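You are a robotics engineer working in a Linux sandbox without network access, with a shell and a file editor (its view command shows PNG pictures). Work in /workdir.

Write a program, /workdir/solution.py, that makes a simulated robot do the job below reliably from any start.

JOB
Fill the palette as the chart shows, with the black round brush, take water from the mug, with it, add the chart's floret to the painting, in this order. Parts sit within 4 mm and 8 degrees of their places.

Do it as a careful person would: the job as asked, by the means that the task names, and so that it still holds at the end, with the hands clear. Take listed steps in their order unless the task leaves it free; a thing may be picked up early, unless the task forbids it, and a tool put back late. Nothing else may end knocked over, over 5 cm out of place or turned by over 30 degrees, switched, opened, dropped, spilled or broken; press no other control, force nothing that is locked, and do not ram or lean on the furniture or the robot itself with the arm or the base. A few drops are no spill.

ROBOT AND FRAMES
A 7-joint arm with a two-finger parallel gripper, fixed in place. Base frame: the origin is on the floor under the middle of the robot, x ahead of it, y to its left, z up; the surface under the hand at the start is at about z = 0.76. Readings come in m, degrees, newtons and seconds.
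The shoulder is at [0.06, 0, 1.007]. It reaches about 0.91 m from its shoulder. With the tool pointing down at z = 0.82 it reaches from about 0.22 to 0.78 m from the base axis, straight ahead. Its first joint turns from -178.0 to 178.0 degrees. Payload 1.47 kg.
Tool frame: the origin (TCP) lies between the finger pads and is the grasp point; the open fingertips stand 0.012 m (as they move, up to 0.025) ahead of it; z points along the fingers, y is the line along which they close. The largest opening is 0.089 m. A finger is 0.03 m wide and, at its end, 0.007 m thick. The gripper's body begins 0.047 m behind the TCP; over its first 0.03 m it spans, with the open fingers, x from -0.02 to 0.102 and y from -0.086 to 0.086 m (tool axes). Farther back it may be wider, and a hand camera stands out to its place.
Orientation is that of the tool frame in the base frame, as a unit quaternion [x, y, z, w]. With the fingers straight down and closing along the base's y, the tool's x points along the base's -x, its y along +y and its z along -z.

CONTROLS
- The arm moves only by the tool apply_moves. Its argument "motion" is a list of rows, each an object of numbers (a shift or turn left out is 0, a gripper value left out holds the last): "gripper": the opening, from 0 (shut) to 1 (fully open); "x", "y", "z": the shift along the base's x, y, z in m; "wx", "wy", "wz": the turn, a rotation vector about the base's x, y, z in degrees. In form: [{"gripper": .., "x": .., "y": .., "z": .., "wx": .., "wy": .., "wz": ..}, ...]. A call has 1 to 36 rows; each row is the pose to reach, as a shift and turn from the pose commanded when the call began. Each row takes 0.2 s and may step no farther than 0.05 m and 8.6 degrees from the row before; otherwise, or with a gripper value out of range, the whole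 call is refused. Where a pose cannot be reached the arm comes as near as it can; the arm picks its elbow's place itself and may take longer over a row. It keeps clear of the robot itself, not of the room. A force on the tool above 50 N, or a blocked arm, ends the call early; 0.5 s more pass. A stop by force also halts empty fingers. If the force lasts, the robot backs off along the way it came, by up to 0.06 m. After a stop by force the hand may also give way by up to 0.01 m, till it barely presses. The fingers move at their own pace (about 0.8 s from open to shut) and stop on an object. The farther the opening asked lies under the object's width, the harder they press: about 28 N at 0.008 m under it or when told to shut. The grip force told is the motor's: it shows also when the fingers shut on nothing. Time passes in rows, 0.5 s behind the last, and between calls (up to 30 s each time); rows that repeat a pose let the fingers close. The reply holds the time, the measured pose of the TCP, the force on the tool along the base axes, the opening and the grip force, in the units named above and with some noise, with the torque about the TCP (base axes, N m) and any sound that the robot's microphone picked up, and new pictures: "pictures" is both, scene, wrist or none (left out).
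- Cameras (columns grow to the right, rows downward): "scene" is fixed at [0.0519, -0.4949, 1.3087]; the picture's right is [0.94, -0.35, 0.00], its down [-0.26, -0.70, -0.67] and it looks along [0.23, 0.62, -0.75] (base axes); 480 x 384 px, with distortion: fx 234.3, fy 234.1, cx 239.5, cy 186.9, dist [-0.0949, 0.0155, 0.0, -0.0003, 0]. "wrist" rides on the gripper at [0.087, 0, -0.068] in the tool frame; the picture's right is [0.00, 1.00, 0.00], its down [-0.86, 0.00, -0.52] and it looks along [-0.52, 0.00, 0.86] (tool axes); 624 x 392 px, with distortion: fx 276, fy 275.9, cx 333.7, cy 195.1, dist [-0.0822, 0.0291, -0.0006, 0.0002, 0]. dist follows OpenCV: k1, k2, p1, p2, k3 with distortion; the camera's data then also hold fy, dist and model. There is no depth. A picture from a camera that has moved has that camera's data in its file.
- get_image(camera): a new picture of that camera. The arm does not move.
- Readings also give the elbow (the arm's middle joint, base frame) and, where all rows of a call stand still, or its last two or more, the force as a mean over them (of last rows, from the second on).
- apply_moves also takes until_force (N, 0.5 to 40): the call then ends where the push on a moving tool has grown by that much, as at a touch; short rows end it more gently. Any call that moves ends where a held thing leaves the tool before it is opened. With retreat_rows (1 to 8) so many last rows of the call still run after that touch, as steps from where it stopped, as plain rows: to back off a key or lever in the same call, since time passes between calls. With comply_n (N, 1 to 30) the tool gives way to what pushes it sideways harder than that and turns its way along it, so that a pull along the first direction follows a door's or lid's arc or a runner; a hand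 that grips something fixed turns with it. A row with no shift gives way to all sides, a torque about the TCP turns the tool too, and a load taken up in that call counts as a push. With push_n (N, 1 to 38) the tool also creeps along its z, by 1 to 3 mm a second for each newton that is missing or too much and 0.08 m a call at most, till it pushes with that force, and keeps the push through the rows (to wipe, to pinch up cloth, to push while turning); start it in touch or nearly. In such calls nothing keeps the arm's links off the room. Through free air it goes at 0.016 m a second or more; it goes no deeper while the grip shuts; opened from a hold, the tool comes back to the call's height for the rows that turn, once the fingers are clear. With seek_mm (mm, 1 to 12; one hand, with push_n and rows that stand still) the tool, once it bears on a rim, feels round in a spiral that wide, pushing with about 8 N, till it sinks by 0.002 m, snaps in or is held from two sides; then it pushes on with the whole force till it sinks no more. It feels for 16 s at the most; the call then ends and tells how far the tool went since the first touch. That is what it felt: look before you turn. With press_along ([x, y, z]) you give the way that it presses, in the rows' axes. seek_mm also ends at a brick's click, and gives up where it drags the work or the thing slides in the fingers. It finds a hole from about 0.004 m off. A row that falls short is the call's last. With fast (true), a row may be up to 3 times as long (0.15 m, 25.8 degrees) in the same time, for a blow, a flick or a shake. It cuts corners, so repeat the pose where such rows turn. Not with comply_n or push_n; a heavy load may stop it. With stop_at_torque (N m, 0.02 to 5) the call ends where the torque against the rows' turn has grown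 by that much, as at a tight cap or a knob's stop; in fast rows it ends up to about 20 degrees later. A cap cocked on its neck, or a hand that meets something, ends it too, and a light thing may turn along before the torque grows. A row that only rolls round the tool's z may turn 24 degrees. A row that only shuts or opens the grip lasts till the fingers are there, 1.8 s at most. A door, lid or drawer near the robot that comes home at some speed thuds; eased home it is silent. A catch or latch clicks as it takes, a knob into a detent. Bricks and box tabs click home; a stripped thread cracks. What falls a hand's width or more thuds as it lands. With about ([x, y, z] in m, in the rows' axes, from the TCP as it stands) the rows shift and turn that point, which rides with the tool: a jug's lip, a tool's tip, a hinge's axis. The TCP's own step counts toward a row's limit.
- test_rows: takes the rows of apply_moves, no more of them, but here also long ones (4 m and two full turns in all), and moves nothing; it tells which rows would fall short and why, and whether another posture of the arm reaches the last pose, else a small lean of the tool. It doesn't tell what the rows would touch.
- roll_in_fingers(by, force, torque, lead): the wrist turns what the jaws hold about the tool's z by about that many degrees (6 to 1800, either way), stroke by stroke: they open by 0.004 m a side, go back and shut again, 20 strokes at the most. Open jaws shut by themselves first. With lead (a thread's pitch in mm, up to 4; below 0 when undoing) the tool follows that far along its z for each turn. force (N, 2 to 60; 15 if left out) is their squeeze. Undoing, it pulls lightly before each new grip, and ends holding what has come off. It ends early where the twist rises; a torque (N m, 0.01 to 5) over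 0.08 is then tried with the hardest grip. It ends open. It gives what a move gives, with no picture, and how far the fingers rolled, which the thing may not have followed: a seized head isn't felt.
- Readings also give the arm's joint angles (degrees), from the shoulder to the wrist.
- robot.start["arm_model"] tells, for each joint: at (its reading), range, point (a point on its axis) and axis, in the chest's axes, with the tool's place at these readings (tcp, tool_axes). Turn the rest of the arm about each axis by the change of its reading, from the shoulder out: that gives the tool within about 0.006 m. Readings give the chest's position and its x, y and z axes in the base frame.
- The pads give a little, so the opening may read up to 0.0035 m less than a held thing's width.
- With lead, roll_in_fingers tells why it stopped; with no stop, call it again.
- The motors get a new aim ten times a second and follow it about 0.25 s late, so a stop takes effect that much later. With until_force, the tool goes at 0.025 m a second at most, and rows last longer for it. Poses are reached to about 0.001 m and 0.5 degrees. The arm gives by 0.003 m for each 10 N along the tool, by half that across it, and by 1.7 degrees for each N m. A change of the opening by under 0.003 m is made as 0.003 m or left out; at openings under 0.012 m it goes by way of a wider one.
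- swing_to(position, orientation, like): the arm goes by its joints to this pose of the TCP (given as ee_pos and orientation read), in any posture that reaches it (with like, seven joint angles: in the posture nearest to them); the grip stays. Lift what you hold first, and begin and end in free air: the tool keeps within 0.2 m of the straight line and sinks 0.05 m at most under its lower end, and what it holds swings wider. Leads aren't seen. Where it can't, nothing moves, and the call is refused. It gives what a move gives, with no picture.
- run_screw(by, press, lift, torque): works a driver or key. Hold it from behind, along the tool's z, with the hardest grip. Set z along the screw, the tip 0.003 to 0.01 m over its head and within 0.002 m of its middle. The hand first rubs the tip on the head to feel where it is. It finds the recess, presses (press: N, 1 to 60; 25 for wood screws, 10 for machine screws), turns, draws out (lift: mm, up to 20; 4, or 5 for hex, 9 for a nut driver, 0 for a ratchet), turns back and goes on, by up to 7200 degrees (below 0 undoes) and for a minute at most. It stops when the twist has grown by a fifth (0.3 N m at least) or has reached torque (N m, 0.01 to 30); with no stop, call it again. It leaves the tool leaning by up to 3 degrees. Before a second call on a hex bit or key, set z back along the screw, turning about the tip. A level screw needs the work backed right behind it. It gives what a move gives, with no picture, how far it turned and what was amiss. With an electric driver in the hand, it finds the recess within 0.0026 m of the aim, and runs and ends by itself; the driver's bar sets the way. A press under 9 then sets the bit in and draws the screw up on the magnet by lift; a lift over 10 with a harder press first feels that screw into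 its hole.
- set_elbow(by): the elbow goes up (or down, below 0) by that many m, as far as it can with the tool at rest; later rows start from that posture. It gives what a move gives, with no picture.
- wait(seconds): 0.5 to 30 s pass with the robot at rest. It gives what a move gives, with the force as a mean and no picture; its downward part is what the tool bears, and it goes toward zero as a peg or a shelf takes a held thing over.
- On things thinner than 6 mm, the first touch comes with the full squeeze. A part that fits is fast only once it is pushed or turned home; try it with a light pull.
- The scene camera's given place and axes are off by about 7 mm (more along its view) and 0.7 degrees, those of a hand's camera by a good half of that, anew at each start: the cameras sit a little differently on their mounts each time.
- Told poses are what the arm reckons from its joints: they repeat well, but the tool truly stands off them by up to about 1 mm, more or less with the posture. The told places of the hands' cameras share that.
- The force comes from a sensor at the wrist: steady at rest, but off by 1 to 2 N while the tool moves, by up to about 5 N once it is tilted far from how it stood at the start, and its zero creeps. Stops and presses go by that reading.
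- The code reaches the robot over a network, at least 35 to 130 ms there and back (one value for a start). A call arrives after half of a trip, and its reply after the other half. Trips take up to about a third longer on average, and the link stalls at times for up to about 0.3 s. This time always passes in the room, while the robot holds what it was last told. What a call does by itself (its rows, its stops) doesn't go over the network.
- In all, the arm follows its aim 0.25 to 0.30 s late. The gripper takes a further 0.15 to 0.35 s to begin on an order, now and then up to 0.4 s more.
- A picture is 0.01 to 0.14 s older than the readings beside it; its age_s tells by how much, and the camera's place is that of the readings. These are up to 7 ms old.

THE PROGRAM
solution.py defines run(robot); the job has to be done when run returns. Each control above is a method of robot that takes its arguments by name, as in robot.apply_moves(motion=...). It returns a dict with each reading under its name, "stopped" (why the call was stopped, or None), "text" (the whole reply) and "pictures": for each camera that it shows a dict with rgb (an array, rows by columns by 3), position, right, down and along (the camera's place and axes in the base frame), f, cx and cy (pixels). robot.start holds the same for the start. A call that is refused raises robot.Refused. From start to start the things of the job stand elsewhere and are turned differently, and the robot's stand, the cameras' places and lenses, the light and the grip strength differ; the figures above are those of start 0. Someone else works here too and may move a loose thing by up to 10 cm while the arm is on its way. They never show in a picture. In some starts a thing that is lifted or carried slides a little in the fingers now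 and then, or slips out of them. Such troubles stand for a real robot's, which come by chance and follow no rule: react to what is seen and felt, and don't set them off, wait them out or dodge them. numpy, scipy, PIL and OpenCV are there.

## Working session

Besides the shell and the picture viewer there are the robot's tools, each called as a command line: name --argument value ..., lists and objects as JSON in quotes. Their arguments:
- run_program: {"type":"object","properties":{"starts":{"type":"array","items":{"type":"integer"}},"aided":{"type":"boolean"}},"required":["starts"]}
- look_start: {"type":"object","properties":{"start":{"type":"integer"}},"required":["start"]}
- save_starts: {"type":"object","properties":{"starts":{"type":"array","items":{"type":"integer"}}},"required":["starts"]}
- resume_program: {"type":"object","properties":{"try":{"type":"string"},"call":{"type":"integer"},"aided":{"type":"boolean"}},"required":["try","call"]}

Start 0 reads:
t: 0.0
ee_pos: [0.3923, -0.2458, 1.0605]
orientation: [0.0, 1.0, 0.0, 0.0]
contact_force: [0.0, 0.0, 0.0]
ft_torque: [0.0, 0.0, 0.0]
opening: 0.0888
grip_force: 0.1
joint angles: [-39.4, -12.9, 2.6, 115.1, 0.6, 77.7, 143.0]
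elbow: [0.0509, 0.0109, 1.3039]
chest position: [-0.0, -0.0001, 1.007]
chest axes: [[1.0, -0.0002, 0.0], [0.0002, 1.0, 0.0], [0.0, 0.0, 1.0]]
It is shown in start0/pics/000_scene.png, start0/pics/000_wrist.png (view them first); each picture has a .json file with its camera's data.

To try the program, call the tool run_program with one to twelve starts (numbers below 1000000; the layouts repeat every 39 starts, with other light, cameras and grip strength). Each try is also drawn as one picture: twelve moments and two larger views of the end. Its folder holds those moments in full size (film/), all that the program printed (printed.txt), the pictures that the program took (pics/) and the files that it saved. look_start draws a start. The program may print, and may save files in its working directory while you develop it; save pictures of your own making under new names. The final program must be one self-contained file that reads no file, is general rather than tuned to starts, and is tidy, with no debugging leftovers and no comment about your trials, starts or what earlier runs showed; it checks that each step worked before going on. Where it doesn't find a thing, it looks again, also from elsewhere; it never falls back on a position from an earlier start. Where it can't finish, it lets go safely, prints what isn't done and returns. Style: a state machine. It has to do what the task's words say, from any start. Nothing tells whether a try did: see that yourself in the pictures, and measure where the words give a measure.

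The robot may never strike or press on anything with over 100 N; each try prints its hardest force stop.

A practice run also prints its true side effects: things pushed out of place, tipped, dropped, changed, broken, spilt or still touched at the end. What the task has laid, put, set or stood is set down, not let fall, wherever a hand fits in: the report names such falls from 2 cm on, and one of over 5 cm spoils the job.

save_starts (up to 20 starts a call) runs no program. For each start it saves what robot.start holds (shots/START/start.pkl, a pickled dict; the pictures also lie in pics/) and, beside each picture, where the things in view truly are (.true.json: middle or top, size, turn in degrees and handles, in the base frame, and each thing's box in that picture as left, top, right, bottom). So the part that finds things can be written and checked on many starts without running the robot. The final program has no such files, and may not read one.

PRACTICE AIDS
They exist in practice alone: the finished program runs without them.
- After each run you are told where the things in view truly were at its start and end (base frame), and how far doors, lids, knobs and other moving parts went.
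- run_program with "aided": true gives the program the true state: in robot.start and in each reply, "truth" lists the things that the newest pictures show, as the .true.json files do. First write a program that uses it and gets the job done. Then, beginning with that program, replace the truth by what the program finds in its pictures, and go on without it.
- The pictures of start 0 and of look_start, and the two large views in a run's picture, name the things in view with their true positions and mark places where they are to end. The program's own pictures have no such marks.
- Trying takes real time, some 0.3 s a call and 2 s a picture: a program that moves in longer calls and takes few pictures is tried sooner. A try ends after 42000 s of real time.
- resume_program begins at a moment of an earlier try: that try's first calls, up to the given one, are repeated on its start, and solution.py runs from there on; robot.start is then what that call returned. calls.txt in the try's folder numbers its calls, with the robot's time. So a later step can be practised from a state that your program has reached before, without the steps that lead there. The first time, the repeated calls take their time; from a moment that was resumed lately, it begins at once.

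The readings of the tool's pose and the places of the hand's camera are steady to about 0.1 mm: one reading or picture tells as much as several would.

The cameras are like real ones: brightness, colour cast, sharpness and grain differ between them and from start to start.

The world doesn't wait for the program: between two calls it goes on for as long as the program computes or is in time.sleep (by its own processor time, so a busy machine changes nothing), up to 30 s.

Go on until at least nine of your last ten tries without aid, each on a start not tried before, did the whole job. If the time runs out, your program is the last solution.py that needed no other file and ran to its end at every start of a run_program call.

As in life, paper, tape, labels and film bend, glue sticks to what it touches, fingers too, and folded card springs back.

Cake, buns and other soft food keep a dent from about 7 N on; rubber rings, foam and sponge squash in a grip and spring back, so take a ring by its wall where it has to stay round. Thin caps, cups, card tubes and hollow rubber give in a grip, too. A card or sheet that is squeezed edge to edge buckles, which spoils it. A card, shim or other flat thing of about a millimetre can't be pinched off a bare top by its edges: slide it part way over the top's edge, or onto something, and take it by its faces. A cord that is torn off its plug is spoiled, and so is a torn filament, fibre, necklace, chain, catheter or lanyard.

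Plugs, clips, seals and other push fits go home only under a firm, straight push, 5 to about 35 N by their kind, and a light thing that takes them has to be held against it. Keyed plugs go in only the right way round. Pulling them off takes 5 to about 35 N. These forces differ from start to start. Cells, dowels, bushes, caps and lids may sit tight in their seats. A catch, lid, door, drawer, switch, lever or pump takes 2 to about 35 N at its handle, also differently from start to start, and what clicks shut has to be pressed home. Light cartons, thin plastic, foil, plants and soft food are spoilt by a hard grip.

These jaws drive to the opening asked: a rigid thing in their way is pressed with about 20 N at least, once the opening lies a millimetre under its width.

```bash
cd /workdir && ls -laR . | head -50 && cat start0/pics/*.json
```

```text
.:
total 16
drwxr-xr-x  4 agent agent 4096 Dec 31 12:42 .
drwxr-xr-x 22 root  root  4096 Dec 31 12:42 ..
drwxr-xr-x  2 agent agent 4096 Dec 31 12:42 pics
drwxr-xr-x  3 agent agent 4096 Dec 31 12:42 start0

./pics:
total 8
drwxr-xr-x 2 agent agent 4096 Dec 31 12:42 .
drwxr-xr-x 4 agent agent 4096 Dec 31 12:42 ..

./start0:
total 12
drwxr-xr-x 3 agent agent 4096 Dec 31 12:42 .
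drwxr-xr-x 4 agent agent 4096 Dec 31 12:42 ..
drwxr-xr-x 2 agent agent 4096 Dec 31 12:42 pics

./start0/pics:
total 692
drwxr-xr-x 2 agent agent   4096 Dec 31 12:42 .
drwxr-xr-x 3 agent agent   4096 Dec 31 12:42 ..
-rw-r--r-- 1 agent agent    275 Jan  1  1970 000_scene.json
-rw-r--r-- 1 agent agent 282191 Jan  1  1970 000_scene.png
-rw-r--r-- 1 agent agent    274 Jan  1  1970 000_wrist.json
-rw-r--r-- 1 agent agent 407406 Jan  1  1970 000_wrist.png
{"position": [0.0519, -0.4949, 1.3087], "right": [0.9385, -0.3452, 0.0], "down": [-0.2577, -0.7006, -0.6654], "along": [0.2297, 0.6245, -0.7465], "f": 234.3, "cx": 239.5, "cy": 186.9, "fy": 234.1, "dist": [-0.0949, 0.0155, 0.0, -0.0003, 0], "model": "radial", "age_s": 0.039}{"position": [0.3041, -0.2456, 1.1285], "right": [0.0003, 1.0, -0.0004], "down": [0.8569, -0.0, 0.5156], "along": [0.5156, -0.0005, -0.8569], "f": 276.0, "cx": 333.7, "cy": 195.1, "fy": 275.9, "dist": [-0.0822, 0.0291, -0.0006, 0.0002, 0], "model": "radial", "age_s": 0.027}
```

View /workdir/start0/pics/000_scene.png

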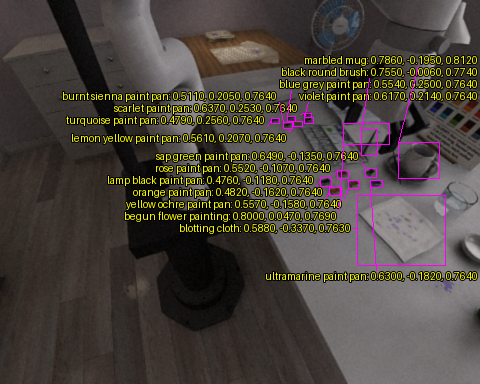

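View /workdir/start0/pics/000_wrist.png

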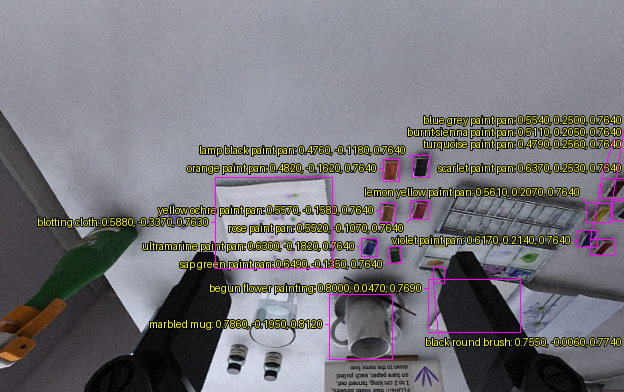

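save_starts --starts '[0,1,2,3,4,5,6,7,8,9,10,11,12,13,14,15,16,17,18,19]'

```text
shots/0: start.pkl, pics/000_scene.true.json, pics/000_wrist.true.json
shots/1: start.pkl, pics/000_scene.true.json, pics/000_wrist.true.json
shots/2: start.pkl, pics/000_scene.true.json, pics/000_wrist.true.json
shots/3: start.pkl, pics/000_scene.true.json, pics/000_wrist.true.json
shots/4: start.pkl, pics/000_scene.true.json, pics/000_wrist.true.json
shots/5: start.pkl, pics/000_scene.true.json, pics/000_wrist.true.json
shots/6: start.pkl, pics/000_scene.true.json, pics/000_wrist.true.json
shots/7: start.pkl, pics/000_scene.true.json, pics/000_wrist.true.json
shots/8: start.pkl, pics/000_scene.true.json, pics/000_wrist.true.json
shots/9: start.pkl, pics/000_scene.true.json, pics/000_wrist.true.json
shots/10: start.pkl, pics/000_scene.true.json, pics/000_wrist.true.json
shots/11: start.pkl, pics/000_scene.true.json, pics/000_wrist.true.json
shots/12: start.pkl, pics/000_scene.true.json, pics/000_wrist.true.json
shots/13: start.pkl, pics/000_scene.true.json, pics/000_wrist.true.json
shots/14: start.pkl, pics/000_scene.true.json, pics/000_wrist.true.json
shots/15: start.pkl, pics/000_scene.true.json, pics/000_wrist.true.json
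shots/16: start.pkl, pics/000_scene.true.json, pics/000_wrist.true.json
shots/17: start.pkl, pics/000_scene.true.json, pics/000_wrist.true.json
shots/18: start.pkl, pics/000_scene.true.json, pics/000_wrist.true.json
shots/19: start.pkl, pics/000_scene.true.json, pics/000_wrist.true.json
```

```bash
cd /workdir && ls -R shots | head -30; python3 -c "import sys,cv2,scipy,numpy;print(sys.version,cv2.__version__,scipy.__version__,numpy.__version__)"; nproc; free -g; pip list 2>/dev/null
```

```text
shots:
0
1
10
11
12
13
14
15
16
17
18
19
2
3
4
5
6
7
8
9

shots/0:
pics
start.pkl

shots/0/pics:
000_scene.json
000_scene.png
000_scene.true.json
3.13.15 (main, Aug  5 2026, 12:25:43) [GCC 15.3.0] 4.12.0 1.16.1 2.3.5
2
               total        used        free      shared  buff/cache   available
Mem:               3           0           3           0           0           3
Swap:              0           0           0
```

save_starts --starts '[20,21,22,23,24,25,26,27,28,29,30,31,32,33,34,35,36,37,38]'

```text
shots/20: start.pkl, pics/000_scene.true.json, pics/000_wrist.true.json
shots/21: start.pkl, pics/000_scene.true.json, pics/000_wrist.true.json
shots/22: start.pkl, pics/000_scene.true.json, pics/000_wrist.true.json
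shots/23: start.pkl, pics/000_scene.true.json, pics/000_wrist.true.json
shots/24: start.pkl, pics/000_scene.true.json, pics/000_wrist.true.json
shots/25: start.pkl, pics/000_scene.true.json, pics/000_wrist.true.json
shots/26: start.pkl, pics/000_scene.true.json, pics/000_wrist.true.json
shots/27: start.pkl, pics/000_scene.true.json, pics/000_wrist.true.json
shots/28: start.pkl, pics/000_scene.true.json, pics/000_wrist.true.json
shots/29: start.pkl, pics/000_scene.true.json, pics/000_wrist.true.json
shots/30: start.pkl, pics/000_scene.true.json, pics/000_wrist.true.json
shots/31: start.pkl, pics/000_scene.true.json, pics/000_wrist.true.json
shots/32: start.pkl, pics/000_scene.true.json, pics/000_wrist.true.json
shots/33: start.pkl, pics/000_scene.true.json, pics/000_wrist.true.json
shots/34: start.pkl, pics/000_scene.true.json, pics/000_wrist.true.json
shots/35: start.pkl, pics/000_scene.true.json, pics/000_wrist.true.json
shots/36: start.pkl, pics/000_scene.true.json, pics/000_wrist.true.json
shots/37: start.pkl, pics/000_scene.true.json, pics/000_wrist.true.json
shots/38: start.pkl, pics/000_scene.true.json, pics/000_wrist.true.json
```

```bash
cd /workdir && mkdir -p dev v && cat > dev/mont.py <<'E'
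import pickle,cv2,numpy as np,sys
def load(s): return pickle.load(open(f'/workdir/shots/{s}/start.pkl','rb'))
if __name__=='__main__':
    for k in range(0,39,9):
        ims=[load(s)['pictures']['wrist']['rgb'] if s<39 else np.zeros((392,624,3),np.uint8) for s in range(k,k+9)]
        m=np.vstack([np.hstack(ims[i*3:i*3+3]) for i in range(3)])
        cv2.imwrite(f'v/w{k}.png',m[...,::-1])
    d=load(0)
    cv2.imwrite('v/a.png',cv2.resize(d['pictures']['wrist']['rgb'],None,fx=2.5,fy=2.5,interpolation=cv2.INTER_CUBIC)[...,::-1])
    cv2.imwrite('v/b.png',cv2.resize(d['pictures']['scene']['rgb'],None,fx=2.5,fy=2.5,interpolation=cv2.INTER_CUBIC)[...,::-1])
E
python3 dev/mont.py
```

```text
(no output)
```

View /workdir/v/a.png

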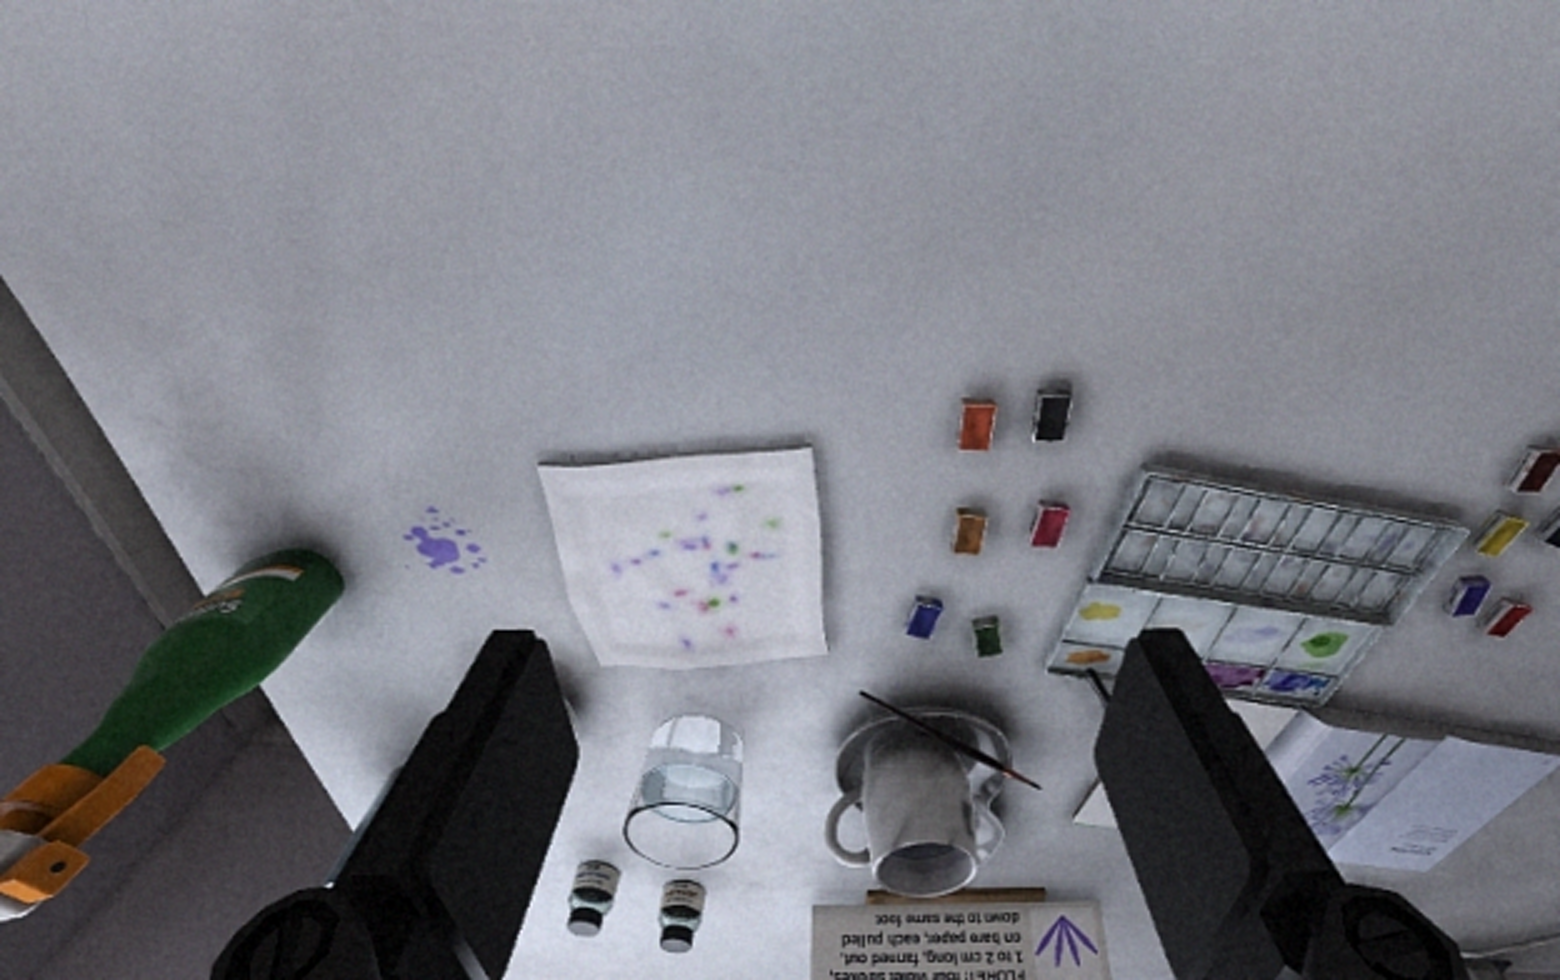

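View /workdir/v/b.png

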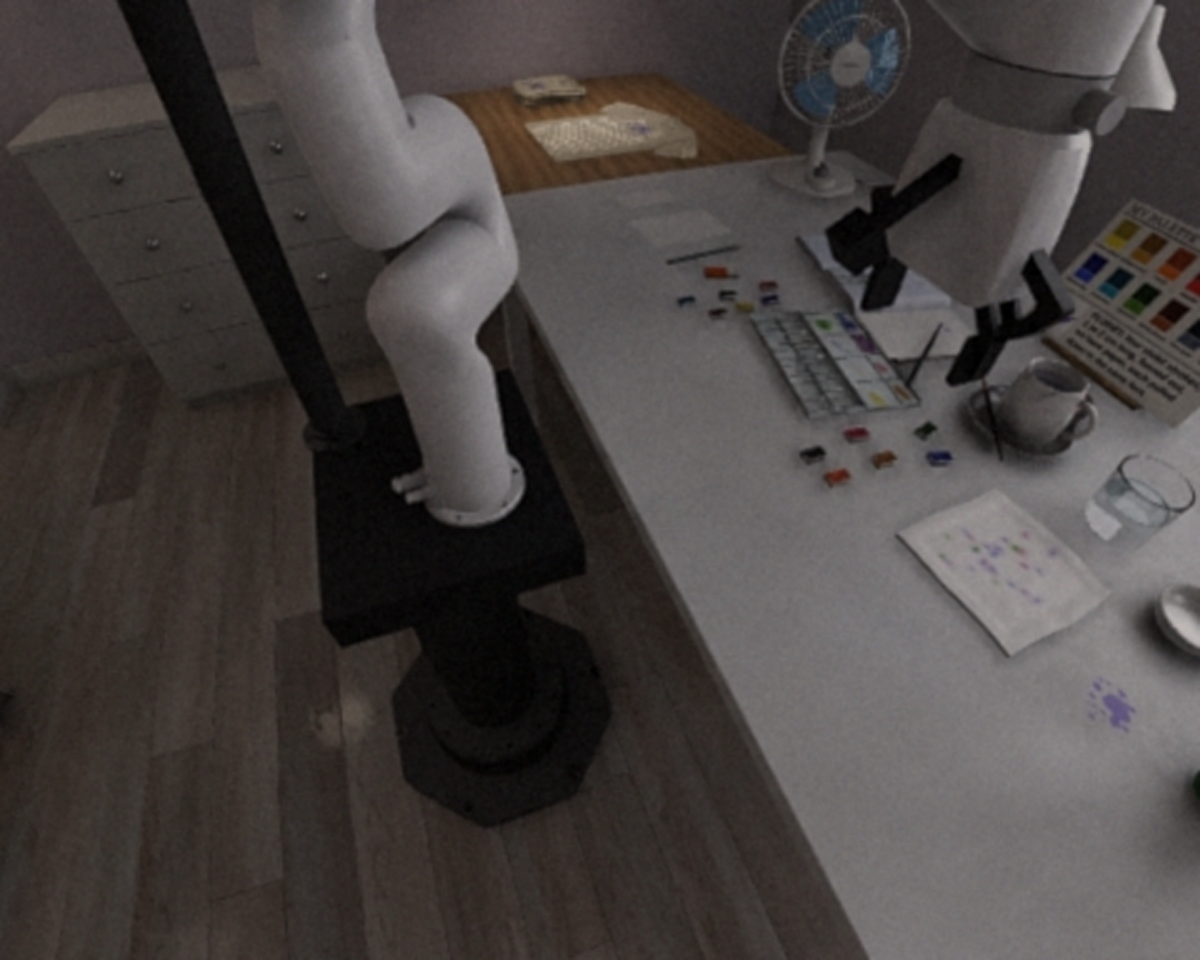

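View /workdir/v/w0.png

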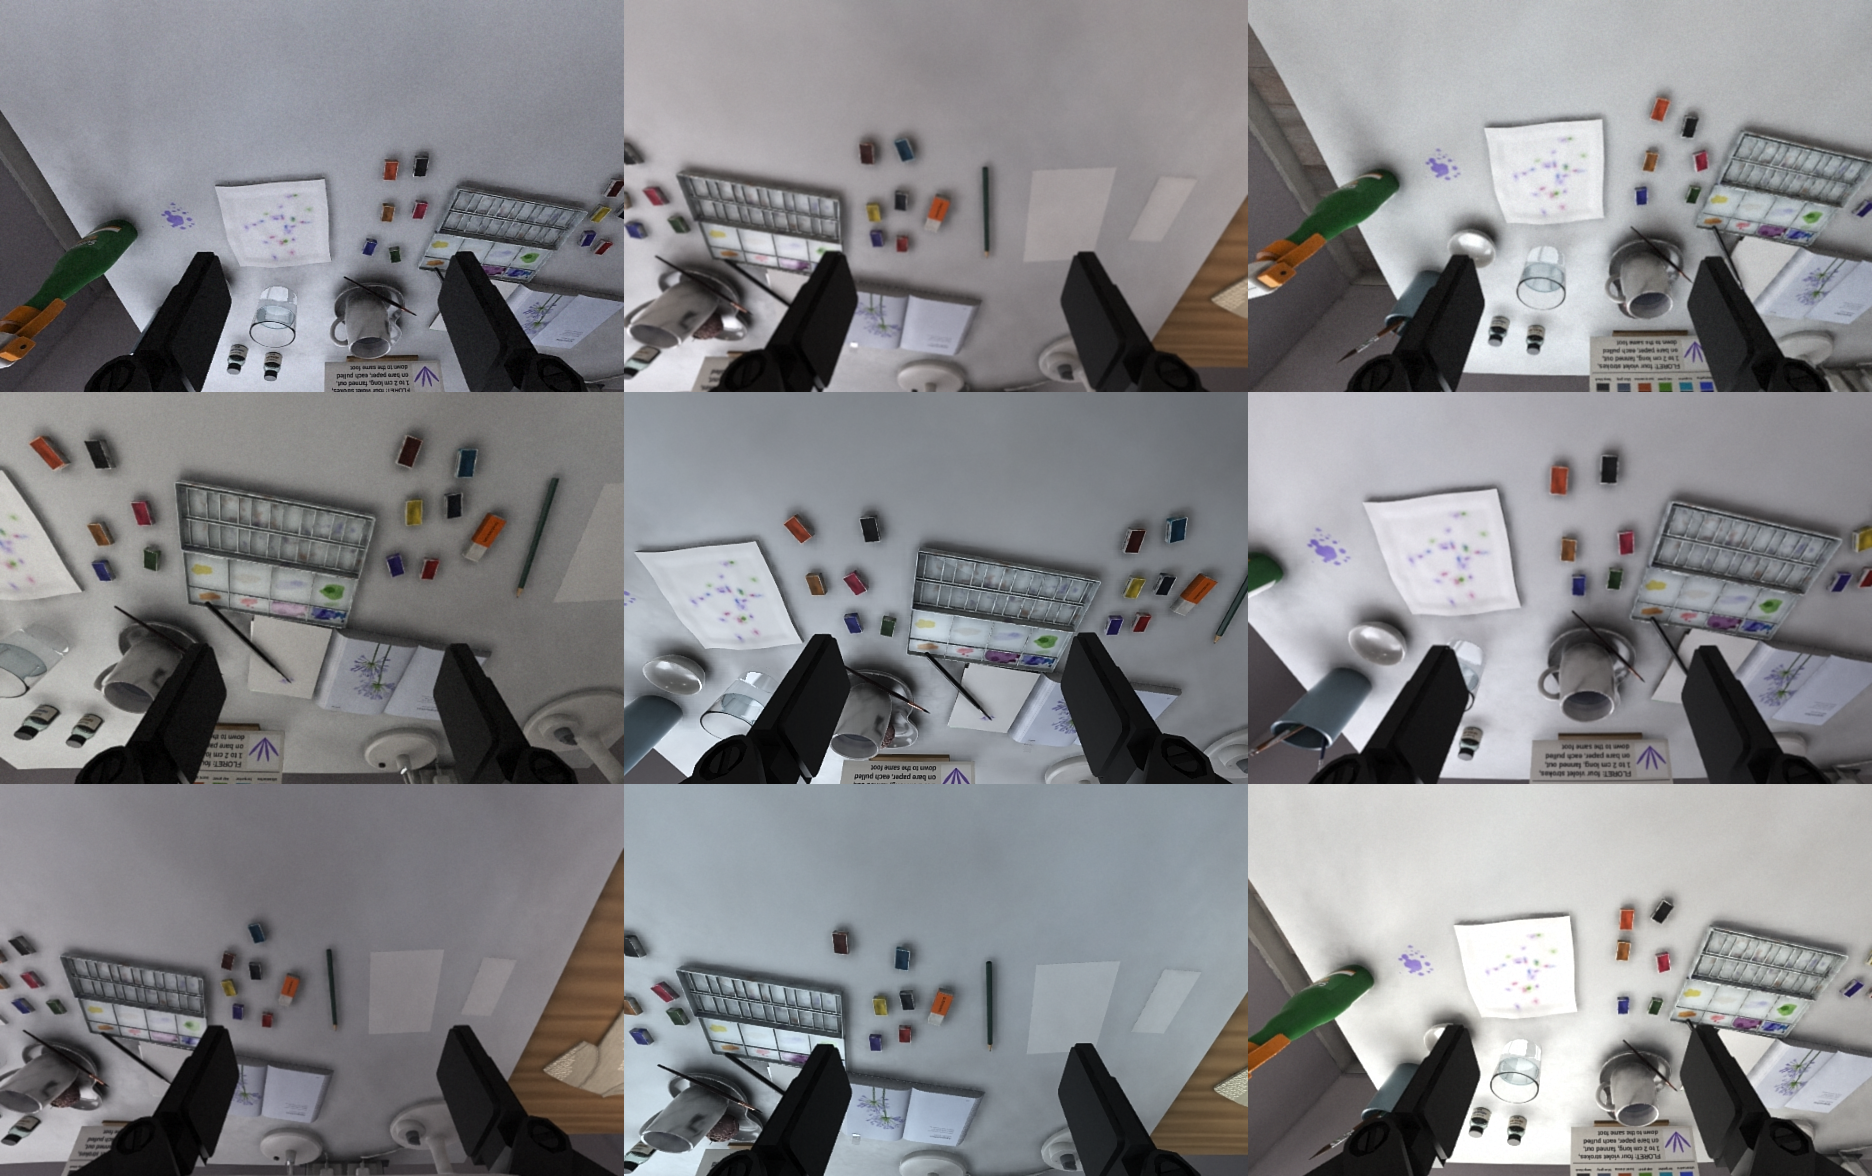

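```bash
cd /workdir && cat > dev/truth.py <<'E'
import json,pickle,numpy as np
def truth(s):
    T={}
    for c in ('scene','wrist'):
        for t in json.load(open(f'/workdir/shots/{s}/pics/000_{c}.true.json'))['things']: T[t['name']]=t
    return T
if __name__=='__main__':
    names=set()
    for s in range(39):
        T=truth(s); d=pickle.load(open(f'/workdir/shots/{s}/start.pkl','rb'))
        names|=set(T)
        P=np.array([t['centre'] for n,t in T.items() if 'pan' in n.split()])
        Y=[t['yaw'] for n,t in T.items() if 'pan' in n.split()]
        b=T.get('black round brush',{});m=T.get('marbled mug',{});p=T.get('begun flower painting',{})
        print(s,len(T),np.round(d['ee_pos'],2),'pans',len(P),P.min(0),P.max(0)[:2],int(min(Y)),int(max(Y)),'br',b.get('centre'),b.get('yaw'),b.get('tilt'),b.get('size',[0,0,0])[2],'mug',m.get('centre'),m.get('size'),'pt',p.get('centre'))
    print(names)
E
python3 dev/truth.py
```

```text
0 16 [ 0.39 -0.25  1.06] pans 12 [ 0.476 -0.182  0.764] [0.649 0.256] -108 -77 br [0.755, -0.006, 0.774] -57.0 89 0.188 mug [0.786, -0.195, 0.812] [0.116, 0.084, 0.095] pt [0.8, 0.047, 0.769]
1 16 [0.43 0.3  1.04] pans 12 [ 0.478 -0.247  0.764] [0.641 0.232] -119 -74 br [0.755, -0.056, 0.774] -57.0 89 0.188 mug [0.765, -0.218, 0.812] [0.116, 0.084, 0.095] pt [0.799, -0.003, 0.769]
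2 16 [ 0.43 -0.18  1.08] pans 12 [ 0.432 -0.089  0.764] [0.594 0.372] -110 -59 br [0.705, 0.094, 0.774] -57.0 89 0.188 mug [0.723, -0.088, 0.812] [0.116, 0.084, 0.095] pt [0.75, 0.147, 0.769]
3 16 [0.49 0.08 1.03] pans 12 [ 0.428 -0.249  0.764] [0.578 0.226] -110 -67 br [0.705, -0.056, 0.774] -57.0 89 0.188 mug [0.731, -0.228, 0.812] [0.116, 0.084, 0.095] pt [0.749, -0.003, 0.769]
4 16 [ 0.46 -0.06  1.01] pans 12 [ 0.482 -0.247  0.764] [0.633 0.221] -106 -60 br [0.755, -0.056, 0.774] -57.0 89 0.188 mug [0.784, -0.229, 0.812] [0.116, 0.084, 0.095] pt [0.799, -0.003, 0.769]
5 16 [ 0.47 -0.16  1.03] pans 12 [ 0.426 -0.185  0.764] [0.576 0.285] -96 -64 br [0.705, -0.006, 0.774] -57.0 89 0.188 mug [0.711, -0.168, 0.812] [0.116, 0.084, 0.095] pt [0.75, 0.047, 0.769]
6 16 [0.36 0.4  1.09] pans 12 [ 0.426 -0.2    0.764] [0.596 0.28 ] -111 -77 br [0.705, -0.006, 0.774] -57.0 89 0.188 mug [0.717, -0.208, 0.812] [0.116, 0.084, 0.095] pt [0.75, 0.047, 0.769]
7 16 [0.37 0.35 1.03] pans 12 [ 0.424 -0.196  0.764] [0.603 0.272] -104 -71 br [0.705, -0.006, 0.774] -57.0 89 0.188 mug [0.749, -0.166, 0.812] [0.116, 0.084, 0.095] pt [0.75, 0.047, 0.769]
8 16 [ 0.41 -0.34  1.07] pans 12 [ 0.425 -0.279  0.764] [0.603 0.171] -122 -74 br [0.705, -0.106, 0.774] -57.0 89 0.188 mug [0.768, -0.259, 0.812] [0.116, 0.084, 0.095] pt [0.749, -0.053, 0.769]
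9 16 [0.27 0.36 1.03] pans 12 [ 0.43  -0.184  0.764] [0.604 0.271] -129 -69 br [0.705, -0.006, 0.774] -57.0 89 0.188 mug [0.738, -0.178, 0.812] [0.116, 0.084, 0.095] pt [0.75, 0.047, 0.769]
10 16 [ 0.44 -0.14  0.99] pans 12 [ 0.44  -0.127  0.764] [0.585 0.317] -114 -65 br [0.705, 0.044, 0.774] -57.0 89 0.188 mug [0.73, -0.125, 0.812] [0.116, 0.084, 0.095] pt [0.75, 0.097, 0.769]
11 16 [0.36 0.33 1.03] pans 12 [ 0.486 -0.185  0.764] [0.646 0.275] -117 -76 br [0.755, -0.006, 0.774] -57.0 89 0.188 mug [0.786, -0.172, 0.812] [0.116, 0.084, 0.095] pt [0.8, 0.047, 0.769]
12 16 [ 0.49 -0.2   1.  ] pans 12 [ 0.477 -0.18   0.764] [0.644 0.276] -112 -63 br [0.755, -0.006, 0.774] -57.0 89 0.188 mug [0.791, -0.185, 0.812] [0.116, 0.084, 0.095] pt [0.799, 0.047, 0.769]
13 16 [ 0.44 -0.16  1.01] pans 12 [ 0.429 -0.195  0.764] [0.599 0.276] -120 -69 br [0.705, -0.006, 0.774] -57.0 89 0.188 mug [0.759, -0.162, 0.812] [0.116, 0.084, 0.095] pt [0.75, 0.047, 0.769]
14 16 [0.39 0.36 1.05] pans 12 [ 0.427 -0.083  0.764] [0.599 0.366] -123 -56 br [0.705, 0.094, 0.774] -57.0 89 0.188 mug [0.744, -0.091, 0.812] [0.116, 0.084, 0.095] pt [0.75, 0.147, 0.769]
15 16 [0.53 0.02 1.03] pans 12 [ 0.437 -0.295  0.764] [0.6   0.173] -114 -60 br [0.705, -0.106, 0.774] -57.0 89 0.188 mug [0.71, -0.28, 0.812] [0.116, 0.084, 0.095] pt [0.749, -0.053, 0.769]
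16 16 [0.35 0.12 1.06] pans 12 [ 0.446 -0.228  0.764] [0.598 0.222] -97 -59 br [0.705, -0.056, 0.774] -57.0 89 0.188 mug [0.727, -0.248, 0.812] [0.116, 0.084, 0.095] pt [0.749, -0.003, 0.769]
17 16 [0.43 0.18 1.05] pans 12 [ 0.434 -0.069  0.764] [0.599 0.379] -112 -75 br [0.705, 0.094, 0.774] -57.0 89 0.188 mug [0.728, -0.12, 0.812] [0.116, 0.084, 0.095] pt [0.749, 0.147, 0.769]
18 16 [ 0.45 -0.11  1.  ] pans 12 [ 0.43  -0.19   0.764] [0.599 0.266] -119 -75 br [0.705, -0.006, 0.774] -57.0 89 0.188 mug [0.738, -0.197, 0.812] [0.116, 0.084, 0.095] pt [0.75, 0.047, 0.769]
19 16 [ 0.47 -0.03  1.03] pans 12 [ 0.438 -0.087  0.764] [0.603 0.387] -122 -60 br [0.705, 0.094, 0.774] -57.0 89 0.188 mug [0.737, -0.094, 0.812] [0.116, 0.084, 0.095] pt [0.75, 0.147, 0.769]
20 16 [ 0.48 -0.01  1.06] pans 12 [ 0.428 -0.095  0.764] [0.595 0.366] -121 -77 br [0.705, 0.094, 0.774] -57.0 89 0.188 mug [0.726, -0.078, 0.812] [0.116, 0.084, 0.095] pt [0.75, 0.147, 0.769]
21 16 [0.33 0.39 1.04] pans 12 [ 0.476 -0.196  0.764] [0.637 0.269] -106 -74 br [0.755, -0.006, 0.774] -57.0 89 0.188 mug [0.764, -0.198, 0.812] [0.116, 0.084, 0.095] pt [0.8, 0.047, 0.769]
22 16 [ 0.4  -0.28  1.1 ] pans 12 [ 0.437 -0.197  0.764] [0.601 0.282] -130 -78 br [0.705, -0.006, 0.774] -57.0 89 0.188 mug [0.722, -0.192, 0.812] [0.116, 0.084, 0.095] pt [0.749, 0.047, 0.769]
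23 16 [ 0.43 -0.02  1.01] pans 12 [ 0.428 -0.299  0.764] [0.585 0.172] -118 -66 br [0.705, -0.106, 0.774] -57.0 89 0.188 mug [0.736, -0.271, 0.812] [0.116, 0.084, 0.095] pt [0.749, -0.053, 0.769]
24 16 [ 0.47 -0.26  1.02] pans 12 [ 0.432 -0.191  0.764] [0.585 0.263] -99 -71 br [0.705, -0.006, 0.774] -57.0 89 0.188 mug [0.738, -0.188, 0.812] [0.116, 0.084, 0.095] pt [0.749, 0.047, 0.769]
25 16 [0.41 0.17 1.03] pans 12 [ 0.427 -0.127  0.764] [0.593 0.331] -114 -75 br [0.705, 0.044, 0.774] -57.0 89 0.188 mug [0.724, -0.167, 0.812] [0.116, 0.084, 0.095] pt [0.75, 0.097, 0.769]
26 16 [ 0.47 -0.17  1.09] pans 11 [ 0.44  -0.144  0.764] [0.587 0.32 ] -109 -80 br [0.705, 0.044, 0.774] -57.0 89 0.188 mug [0.723, -0.148, 0.812] [0.116, 0.084, 0.095] pt [0.75, 0.097, 0.769]
27 16 [0.37 0.13 0.99] pans 12 [ 0.431 -0.242  0.764] [0.576 0.214] -104 -68 br [0.705, -0.056, 0.774] -57.0 89 0.188 mug [0.727, -0.228, 0.812] [0.116, 0.084, 0.095] pt [0.749, -0.003, 0.769]
28 16 [0.39 0.   1.04] pans 12 [ 0.425 -0.094  0.764] [0.6   0.375] -116 -64 br [0.705, 0.094, 0.774] -57.0 89 0.188 mug [0.718, -0.111, 0.812] [0.116, 0.084, 0.095] pt [0.75, 0.147, 0.769]
29 16 [0.27 0.26 1.04] pans 12 [ 0.44  -0.24   0.764] [0.574 0.223] -109 -63 br [0.705, -0.056, 0.774] -57.0 89 0.188 mug [0.709, -0.274, 0.812] [0.116, 0.084, 0.095] pt [0.749, -0.003, 0.769]
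30 16 [ 0.41 -0.06  1.06] pans 12 [ 0.437 -0.23   0.764] [0.602 0.208] -100 -76 br [0.705, -0.056, 0.774] -57.0 89 0.188 mug [0.722, -0.247, 0.812] [0.116, 0.084, 0.095] pt [0.749, -0.003, 0.769]
31 16 [ 0.41 -0.21  1.09] pans 12 [ 0.427 -0.191  0.764] [0.583 0.284] -120 -66 br [0.705, -0.006, 0.774] -57.0 89 0.188 mug [0.758, -0.16, 0.812] [0.116, 0.084, 0.095] pt [0.749, 0.047, 0.769]
32 16 [ 0.45 -0.11  1.04] pans 12 [ 0.428 -0.098  0.764] [0.582 0.384] -100 -69 br [0.705, 0.094, 0.774] -57.0 89 0.188 mug [0.712, -0.098, 0.812] [0.116, 0.084, 0.095] pt [0.75, 0.147, 0.769]
33 16 [ 0.49 -0.19  1.06] pans 12 [ 0.432 -0.242  0.764] [0.603 0.23 ] -107 -61 br [0.705, -0.056, 0.774] -57.0 89 0.188 mug [0.737, -0.224, 0.812] [0.116, 0.084, 0.095] pt [0.749, -0.003, 0.769]
34 16 [ 0.45 -0.29  1.03] pans 12 [ 0.474 -0.174  0.764] [0.644 0.266] -118 -71 br [0.755, -0.006, 0.774] -57.0 89 0.188 mug [0.787, -0.192, 0.812] [0.116, 0.084, 0.095] pt [0.8, 0.047, 0.769]
35 16 [0.44 0.13 1.03] pans 12 [ 0.424 -0.146  0.764] [0.592 0.332] -97 -63 br [0.705, 0.044, 0.774] -57.0 89 0.188 mug [0.728, -0.158, 0.812] [0.116, 0.084, 0.095] pt [0.75, 0.097, 0.769]
36 16 [ 0.47 -0.16  1.04] pans 12 [ 0.49  -0.098  0.764] [0.649 0.369] -111 -62 br [0.755, 0.094, 0.774] -57.0 89 0.188 mug [0.786, -0.091, 0.812] [0.116, 0.084, 0.095] pt [0.8, 0.147, 0.769]
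37 16 [ 0.44 -0.12  1.1 ] pans 12 [ 0.424 -0.099  0.764] [0.601 0.371] -103 -77 br [0.705, 0.094, 0.774] -57.0 89 0.188 mug [0.76, -0.065, 0.812] [0.116, 0.084, 0.095] pt [0.75, 0.147, 0.769]
38 16 [ 0.45 -0.09  1.01] pans 12 [ 0.476 -0.25   0.764] [0.643 0.233] -116 -78 br [0.755, -0.056, 0.774] -57.0 89 0.188 mug [0.777, -0.24, 0.812] [0.116, 0.084, 0.095] pt [0.799, -0.003, 0.769]
{'graphite pencil', 'black round brush', 'folding palette', 'dark red round brush', 'blue grey paint pan', 'turquoise paint pan', 'yellow ochre paint pan', 'orange paint pan', 'eraser', 'rose paint pan', 'burnt sienna paint pan', 'lamp black paint pan', 'ultramarine paint pan', 'scarlet paint pan', 'marbled mug', 'violet paint pan', 'lemon yellow paint pan', 'begun flower painting', 'blotting cloth', 'sap green paint pan'}
```

look_start --start 3

```text
t: 0.0
ee_pos: [0.4888, 0.0758, 1.0294]
orientation: [-0.002, 1.0, -0.001, -0.001]
contact_force: [0.0, 0.0, 0.0]
ft_torque: [0.0, 0.0, 0.0]
opening: 0.0888
grip_force: 0.1
joint angles: [94.2, -32.2, -68.1, 113.9, -30.1, 80.9, -145.3]
elbow: [0.119, -0.135, 1.2651]
chest position: [0.0002, -0.0, 1.0071]
chest axes: [[1.0, -0.0002, 0.0], [0.0002, 1.0, 0.0], [0.0, 0.0, 1.0]]
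pictures: runs/003_start3/pics/000_scene.png, runs/003_start3/pics/000_wrist.png
```

```bash
cd /workdir && python3 - <<'E'
import sys; sys.path.insert(0,'dev')
from truth import *
seen=set()
for s in range(39):
    T=truth(s)
    for n in ('graphite pencil','folding palette','dark red round brush','eraser'):
        if n in T: print(s,T[n])
E
```

```text
1 {'name': 'eraser', 'centre': [0.58, 0.27, 0.766], 'size': [0.062, 0.022, 0.012], 'yaw': -20.0, 'tilt': 0, 'foot_top_z': [0.76, 0.772], 'box': [300, 193, 326, 232]}
3 {'name': 'folding palette', 'centre': [0.524, 0.003, 0.766], 'size': [0.238, 0.088, 0.012], 'yaw': -101.0, 'tilt': 0, 'foot_top_z': [0.76, 0.772], 'box': [173, 85, 376, 188]}
4 {'name': 'folding palette', 'centre': [0.574, 0.003, 0.766], 'size': [0.238, 0.088, 0.012], 'yaw': -101.0, 'tilt': 0, 'foot_top_z': [0.76, 0.772], 'box': [287, 155, 477, 241]}
6 {'name': 'graphite pencil', 'centre': [0.54, 0.395, 0.764], 'size': [0.17, 0.008, 0.007], 'yaw': 4.0, 'tilt': 0, 'foot_top_z': [0.76, 0.767], 'box': [326, 165, 337, 247]}
7 {'name': 'eraser', 'centre': [0.53, 0.32, 0.766], 'size': [0.062, 0.022, 0.012], 'yaw': -20.0, 'tilt': 0, 'foot_top_z': [0.76, 0.772], 'box': [303, 204, 329, 242]}
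9 {'name': 'eraser', 'centre': [0.53, 0.32, 0.766], 'size': [0.062, 0.022, 0.012], 'yaw': -20.0, 'tilt': 0, 'foot_top_z': [0.76, 0.772], 'box': [295, 253, 318, 284]}
11 {'name': 'eraser', 'centre': [0.58, 0.32, 0.766], 'size': [0.062, 0.022, 0.012], 'yaw': -20.0, 'tilt': 0, 'foot_top_z': [0.76, 0.772], 'box': [315, 237, 340, 270]}
14 {'name': 'eraser', 'centre': [0.53, 0.42, 0.766], 'size': [0.062, 0.022, 0.012], 'yaw': -20.0, 'tilt': 0, 'foot_top_z': [0.76, 0.772], 'box': [357, 176, 388, 216]}
15 {'name': 'folding palette', 'centre': [0.524, -0.047, 0.766], 'size': [0.238, 0.088, 0.012], 'yaw': -101.0, 'tilt': 0, 'foot_top_z': [0.76, 0.772], 'box': [169, 45, 383, 158]}
16 {'name': 'folding palette', 'centre': [0.524, 0.003, 0.766], 'size': [0.238, 0.088, 0.012], 'yaw': -101.0, 'tilt': 0, 'foot_top_z': [0.76, 0.772], 'box': [185, 182, 339, 252]}
17 {'name': 'folding palette', 'centre': [0.524, 0.153, 0.766], 'size': [0.238, 0.088, 0.012], 'yaw': -101.0, 'tilt': 0, 'foot_top_z': [0.76, 0.772], 'box': [229, 134, 403, 217]}
18 {'name': 'folding palette', 'centre': [0.524, 0.053, 0.766], 'size': [0.238, 0.088, 0.012], 'yaw': -101.0, 'tilt': 0, 'foot_top_z': [0.76, 0.772], 'box': [361, 128, 565, 226]}
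19 {'name': 'folding palette', 'centre': [0.524, 0.153, 0.766], 'size': [0.238, 0.088, 0.012], 'yaw': -101.0, 'tilt': 0, 'foot_top_z': [0.76, 0.772], 'box': [375, 104, 563, 199]}
20 {'name': 'folding palette', 'centre': [0.524, 0.153, 0.766], 'size': [0.238, 0.088, 0.012], 'yaw': -101.0, 'tilt': 0, 'foot_top_z': [0.76, 0.772], 'box': [362, 87, 547, 181]}
21 {'name': 'graphite pencil', 'centre': [0.59, 0.395, 0.764], 'size': [0.17, 0.008, 0.007], 'yaw': 4.0, 'tilt': 0, 'foot_top_z': [0.76, 0.767], 'box': [333, 220, 343, 293]}
23 {'name': 'folding palette', 'centre': [0.524, -0.047, 0.766], 'size': [0.238, 0.088, 0.012], 'yaw': -101.0, 'tilt': 0, 'foot_top_z': [0.76, 0.772], 'box': [218, 144, 415, 236]}
25 {'name': 'folding palette', 'centre': [0.524, 0.103, 0.766], 'size': [0.238, 0.088, 0.012], 'yaw': -101.0, 'tilt': 0, 'foot_top_z': [0.76, 0.772], 'box': [205, 155, 381, 236]}
26 {'name': 'dark red round brush', 'centre': [0.696, -0.093, 0.783], 'size': [0.008, 0.008, 0.177], 'yaw': -60.0, 'tilt': 90, 'foot_top_z': [0.779, 0.787], 'box': [354, 204, 398, 273]}
27 {'name': 'folding palette', 'centre': [0.524, 0.003, 0.766], 'size': [0.238, 0.088, 0.012], 'yaw': -101.0, 'tilt': 0, 'foot_top_z': [0.76, 0.772], 'box': [151, 191, 333, 272]}
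28 {'name': 'folding palette', 'centre': [0.524, 0.153, 0.766], 'size': [0.238, 0.088, 0.012], 'yaw': -101.0, 'tilt': 0, 'foot_top_z': [0.76, 0.772], 'box': [350, 157, 520, 236]}
29 {'name': 'eraser', 'centre': [0.53, 0.27, 0.766], 'size': [0.062, 0.022, 0.012], 'yaw': -20.0, 'tilt': 0, 'foot_top_z': [0.76, 0.772], 'box': [324, 249, 348, 281]}
30 {'name': 'folding palette', 'centre': [0.524, 0.003, 0.766], 'size': [0.238, 0.088, 0.012], 'yaw': -101.0, 'tilt': 0, 'foot_top_z': [0.76, 0.772], 'box': [294, 139, 459, 219]}
33 {'name': 'dark red round brush', 'centre': [0.695, -0.179, 0.783], 'size': [0.008, 0.008, 0.177], 'yaw': -44.0, 'tilt': 90, 'foot_top_z': [0.779, 0.787], 'box': [296, 201, 374, 262]}
35 {'name': 'folding palette', 'centre': [0.524, 0.103, 0.766], 'size': [0.238, 0.088, 0.012], 'yaw': -101.0, 'tilt': 0, 'foot_top_z': [0.76, 0.772], 'box': [224, 127, 412, 217]}
38 {'name': 'folding palette', 'centre': [0.574, 0.003, 0.766], 'size': [0.238, 0.088, 0.012], 'yaw': -101.0, 'tilt': 0, 'foot_top_z': [0.76, 0.772], 'box': [311, 164, 500, 250]}
```

View /workdir/runs/003_start3/pics/000_wrist.png

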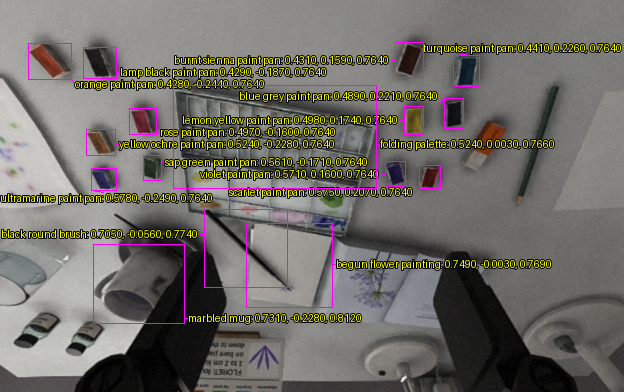

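```bash
cd /workdir && python3 - <<'E'
import sys; sys.path.insert(0,'dev')
from mont import *
from scipy.spatial.transform import Rotation as R
for s in range(0,39,2):
    d=load(s); w=d['pictures']['wrist']; sc=d['pictures']['scene']
    Rt=R.from_quat(d['orientation']).as_matrix()
    print(s,np.round(Rt.T@(w['position']-d['ee_pos']),4),np.round(Rt.T@w['along'],3),w['f'],w['cx'],w['cy'],w['dist'][:2],'|',sc['position'],sc['f'],d['joint angles'])
E
```

```text
0 [ 0.0882  0.0002 -0.068 ] [-0.516 -0.     0.857] 276.0 333.7 195.1 [-0.0822  0.0291] | [ 0.0519 -0.4949  1.3087] 234.3 [-39.4, -12.9, 2.6, 115.1, 0.6, 77.7, 143.0]
2 [ 0.087  0.001 -0.068] [-0.517 -0.     0.856] 276.0 333.7 195.1 [-0.0822  0.0291] | [0.0527 0.6438 1.4702] 247.2 [-38.8, -13.2, 11.0, 112.1, 2.5, 80.9, 151.5]
4 [ 0.086   0.     -0.0684] [-0.517  0.001  0.856] 276.0 333.7 195.1 [-0.0822  0.0291] | [0.2247 0.4955 1.3098] 278.8 [-94.8, -49.2, 63.4, 121.3, 42.6, 87.2, 135.0]
6 [ 0.0862 -0.0011 -0.0682] [-0.517  0.     0.856] 276.0 333.7 195.1 [-0.0822  0.0291] | [0.0569 0.4977 1.3112] 279.1 [52.8, 3.6, 0.4, 92.7, -0.1, 83.7, -126.8]
8 [ 0.0877 -0.0004 -0.0682] [-0.516  0.     0.857] 276.0 333.7 195.1 [-0.0822  0.0291] | [ 0.0555 -0.4978  1.3091] 269.3 [-73.9, 2.3, 30.3, 98.1, -1.2, 80.0, 136.6]
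10 [ 0.0873 -0.0002 -0.068 ] [-0.518  0.     0.855] 276.0 333.7 195.1 [-0.0822  0.0291] | [0.2235 0.6443 1.3101] 263.4 [-44.2, -14.4, 22.2, 126.2, 5.9, 67.2, 155.2]
12 [ 0.0876  0.0003 -0.0685] [-0.516  0.001  0.857] 276.0 333.7 195.1 [-0.0822  0.0291] | [0.0557 0.4964 1.3102] 288.6 [-17.9, 0.7, -7.0, 111.3, 0.1, 68.0, 155.0]
14 [ 0.0871 -0.0003 -0.0682] [-0.516 -0.     0.856] 276.0 333.7 195.1 [-0.0822  0.0291] | [ 0.2246 -0.4953  1.31  ] 240.5 [47.1, 2.3, 0.3, 99.9, 0.0, 77.8, -132.5]
16 [ 0.0876  0.0002 -0.0684] [-0.516 -0.001  0.856] 276.0 333.7 195.1 [-0.0822  0.0291] | [ 0.0545 -0.4943  1.3109] 234.4 [63.2, -38.4, -29.0, 129.5, -17.6, 85.4, -138.9]
18 [ 0.0873 -0.0004 -0.0684] [-0.517  0.     0.856] 276.0 333.7 195.1 [-0.0822  0.0291] | [0.0565 0.4963 1.3114] 253.3 [-42.1, -15.1, 24.2, 125.9, 6.6, 67.9, 159.0]
20 [ 0.0862 -0.0008 -0.0682] [-0.517  0.     0.856] 276.0 333.7 195.1 [-0.0822  0.0291] | [0.2231 0.646  1.4685] 233.6 [84.4, -39.7, -63.1, 111.9, -34.8, 88.9, -151.4]
22 [ 0.086  -0.0001 -0.068 ] [-0.518  0.     0.856] 276.0 333.7 195.1 [-0.0822  0.0291] | [0.0527 0.6435 1.3107] 257.8 [-31.9, -6.9, -6.8, 103.4, -0.8, 83.4, 141.5]
24 [ 0.0871 -0.0006 -0.0682] [-0.518 -0.002  0.856] 276.0 333.7 195.1 [-0.0822  0.0291] | [0.0517 0.4939 1.4682] 260.8 [-28.7, 0.8, -3.3, 107.6, 0.0, 71.6, 147.9]
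26 [ 0.0875 -0.     -0.0681] [-0.517 -0.     0.856] 276.0 333.7 195.1 [-0.0822  0.0291] | [ 0.0517 -0.4928  1.3112] 226.2 [-46.7, -7.8, 21.5, 105.4, 2.9, 81.9, 154.0]
28 [ 0.0858  0.0001 -0.0681] [-0.516  0.001  0.856] 276.0 333.7 195.1 [-0.0822  0.0291] | [0.0534 0.6446 1.4698] 244.1 [54.6, -40.3, -39.2, 129.9, -24.3, 84.0, -154.5]
30 [ 0.0873  0.0008 -0.0673] [-0.515  0.001  0.857] 276.0 333.7 195.1 [-0.0822  0.0291] | [0.0511 0.6431 1.3107] 231.2 [-85.1, -47.1, 50.2, 121.7, 34.3, 92.5, 135.8]
32 [ 0.0875  0.0006 -0.0683] [-0.517 -0.002  0.856] 276.0 333.7 195.1 [-0.0822  0.0291] | [0.0523 0.6431 1.311 ] 284.2 [-43.1, -15.9, 23.5, 119.7, 6.6, 75.1, 157.9]
34 [ 0.0865 -0.001  -0.0681] [-0.518 -0.001  0.856] 276.0 333.7 195.1 [-0.0822  0.0291] | [0.0532 0.6439 1.3105] 241.1 [-34.2, 1.2, -2.9, 105.9, 0.1, 72.9, 142.9]
36 [ 0.0859 -0.0005 -0.0681] [-0.518  0.001  0.856] 276.0 333.7 195.1 [-0.0822  0.0291] | [0.3984 0.6453 1.4683] 250.3 [-57.8, -8.0, 33.8, 112.6, 4.6, 74.1, 154.5]
38 [ 0.0855  0.0003 -0.0684] [-0.517 -0.002  0.856] 276.0 333.7 195.1 [-0.0822  0.0291] | [0.0559 0.4974 1.4698] 260.3 [-40.9, -15.6, 24.8, 124.1, 6.9, 70.3, 160.7]
```

```bash
cd /workdir && cat > dev/lib0.py <<'E'
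import pickle
import numpy as np, cv2
from scipy.spatial.transform import Rotation as Rot
DOWN = Rot.from_quat([0,1,0,0])
def ori(yaw=0,pitch=0):
    return Rot.from_euler('z',yaw,degrees=True)*Rot.from_euler('y',-pitch,degrees=True)*DOWN
class Arm:
    def __init__(s,robot):
        s.r=robot; s.last=robot.start
        s.p=np.array(robot.start['ee_pos'],float); s.R=Rot.from_quat(robot.start['orientation']); s.n=0
    def go(s,p=None,R=None,g=None,step=0.045,hold=0,**kw):
        p=s.p if p is None else np.array(p,float); R=s.R if R is None else R
        d=p-s.p; w=(R*s.R.inv()).as_rotvec(degrees=True)
        n=int(max(1,np.ceil(np.linalg.norm(d)/step),np.ceil(np.linalg.norm(w)/8)))
        rows=[]
        for i in list(range(1,n+1))+[n]*hold:
            r=dict(zip(('x','y','z','wx','wy','wz'),map(float,np.r_[d,w]*i/n)))
            if g is not None: r['gripper']=float(g)
            rows.append(r)
        o=s.last=s.r.apply_moves(motion=rows,**kw)
        s.p=p; s.R=R
        e=np.array(o['ee_pos'])-p
        print('go',np.round(p,4),'err',np.round(e*1000,1),np.round((Rot.from_quat(o['orientation'])*R.inv()).as_rotvec(degrees=True),2),'F',o['contact_force'],'op',o['opening'],o['grip_force'],o['stopped'],o['joint angles'])
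        return o
    def shot(s,name,cam='wrist'):
        o=s.r.get_image(camera=cam)
        pickle.dump(o,open(name+'.pkl','wb'))
        return o
    def cam_to(s,target,dist,yaw,pitch,**kw):
        R=ori(yaw,pitch); al=R.apply([-0.517,0,0.856])
        c=np.array(target)-al*dist
        return s.go(c-R.apply([0.087,0,-0.068]),R,**kw)
E
cat dev/lib0.py - > solution.py <<'E'
def run(robot):
    a=Arm(robot)
    a.cam_to([0.86,-0.16,0.88],0.26,0,30,hold=2); o=a.shot('chart'); print(o['text']); print(o.keys())
    a.go([0.6,0,1.0],ori())
    a.cam_to([0.56,0.0,0.766],0.22,-11,-31,hold=2); a.shot('pal')
    a.cam_to([0.55,0.0,0.766],0.18,-11,0,hold=2); a.shot('pal2')
    a.go([0.6,0,0.95],ori())
    a.cam_to([0.75,-0.03,0.77],0.24,0,-20,hold=2); a.shot('paint')
    a.go([0.6,-0.1,1.0],ori())
    a.cam_to([0.73,-0.228,0.85],0.22,-15,-20,hold=2); a.shot('mug')
    a.go([0.5,-0.2,1.0],ori())
    a.cam_to([0.53,-0.2,0.766],0.22,0,-31,hold=2); a.shot('pansR')
    a.cam_to([0.53,0.2,0.766],0.22,0,-31,hold=2); a.shot('pansL')
    print(a.last['text'])
E
```

```text
(no output)
```

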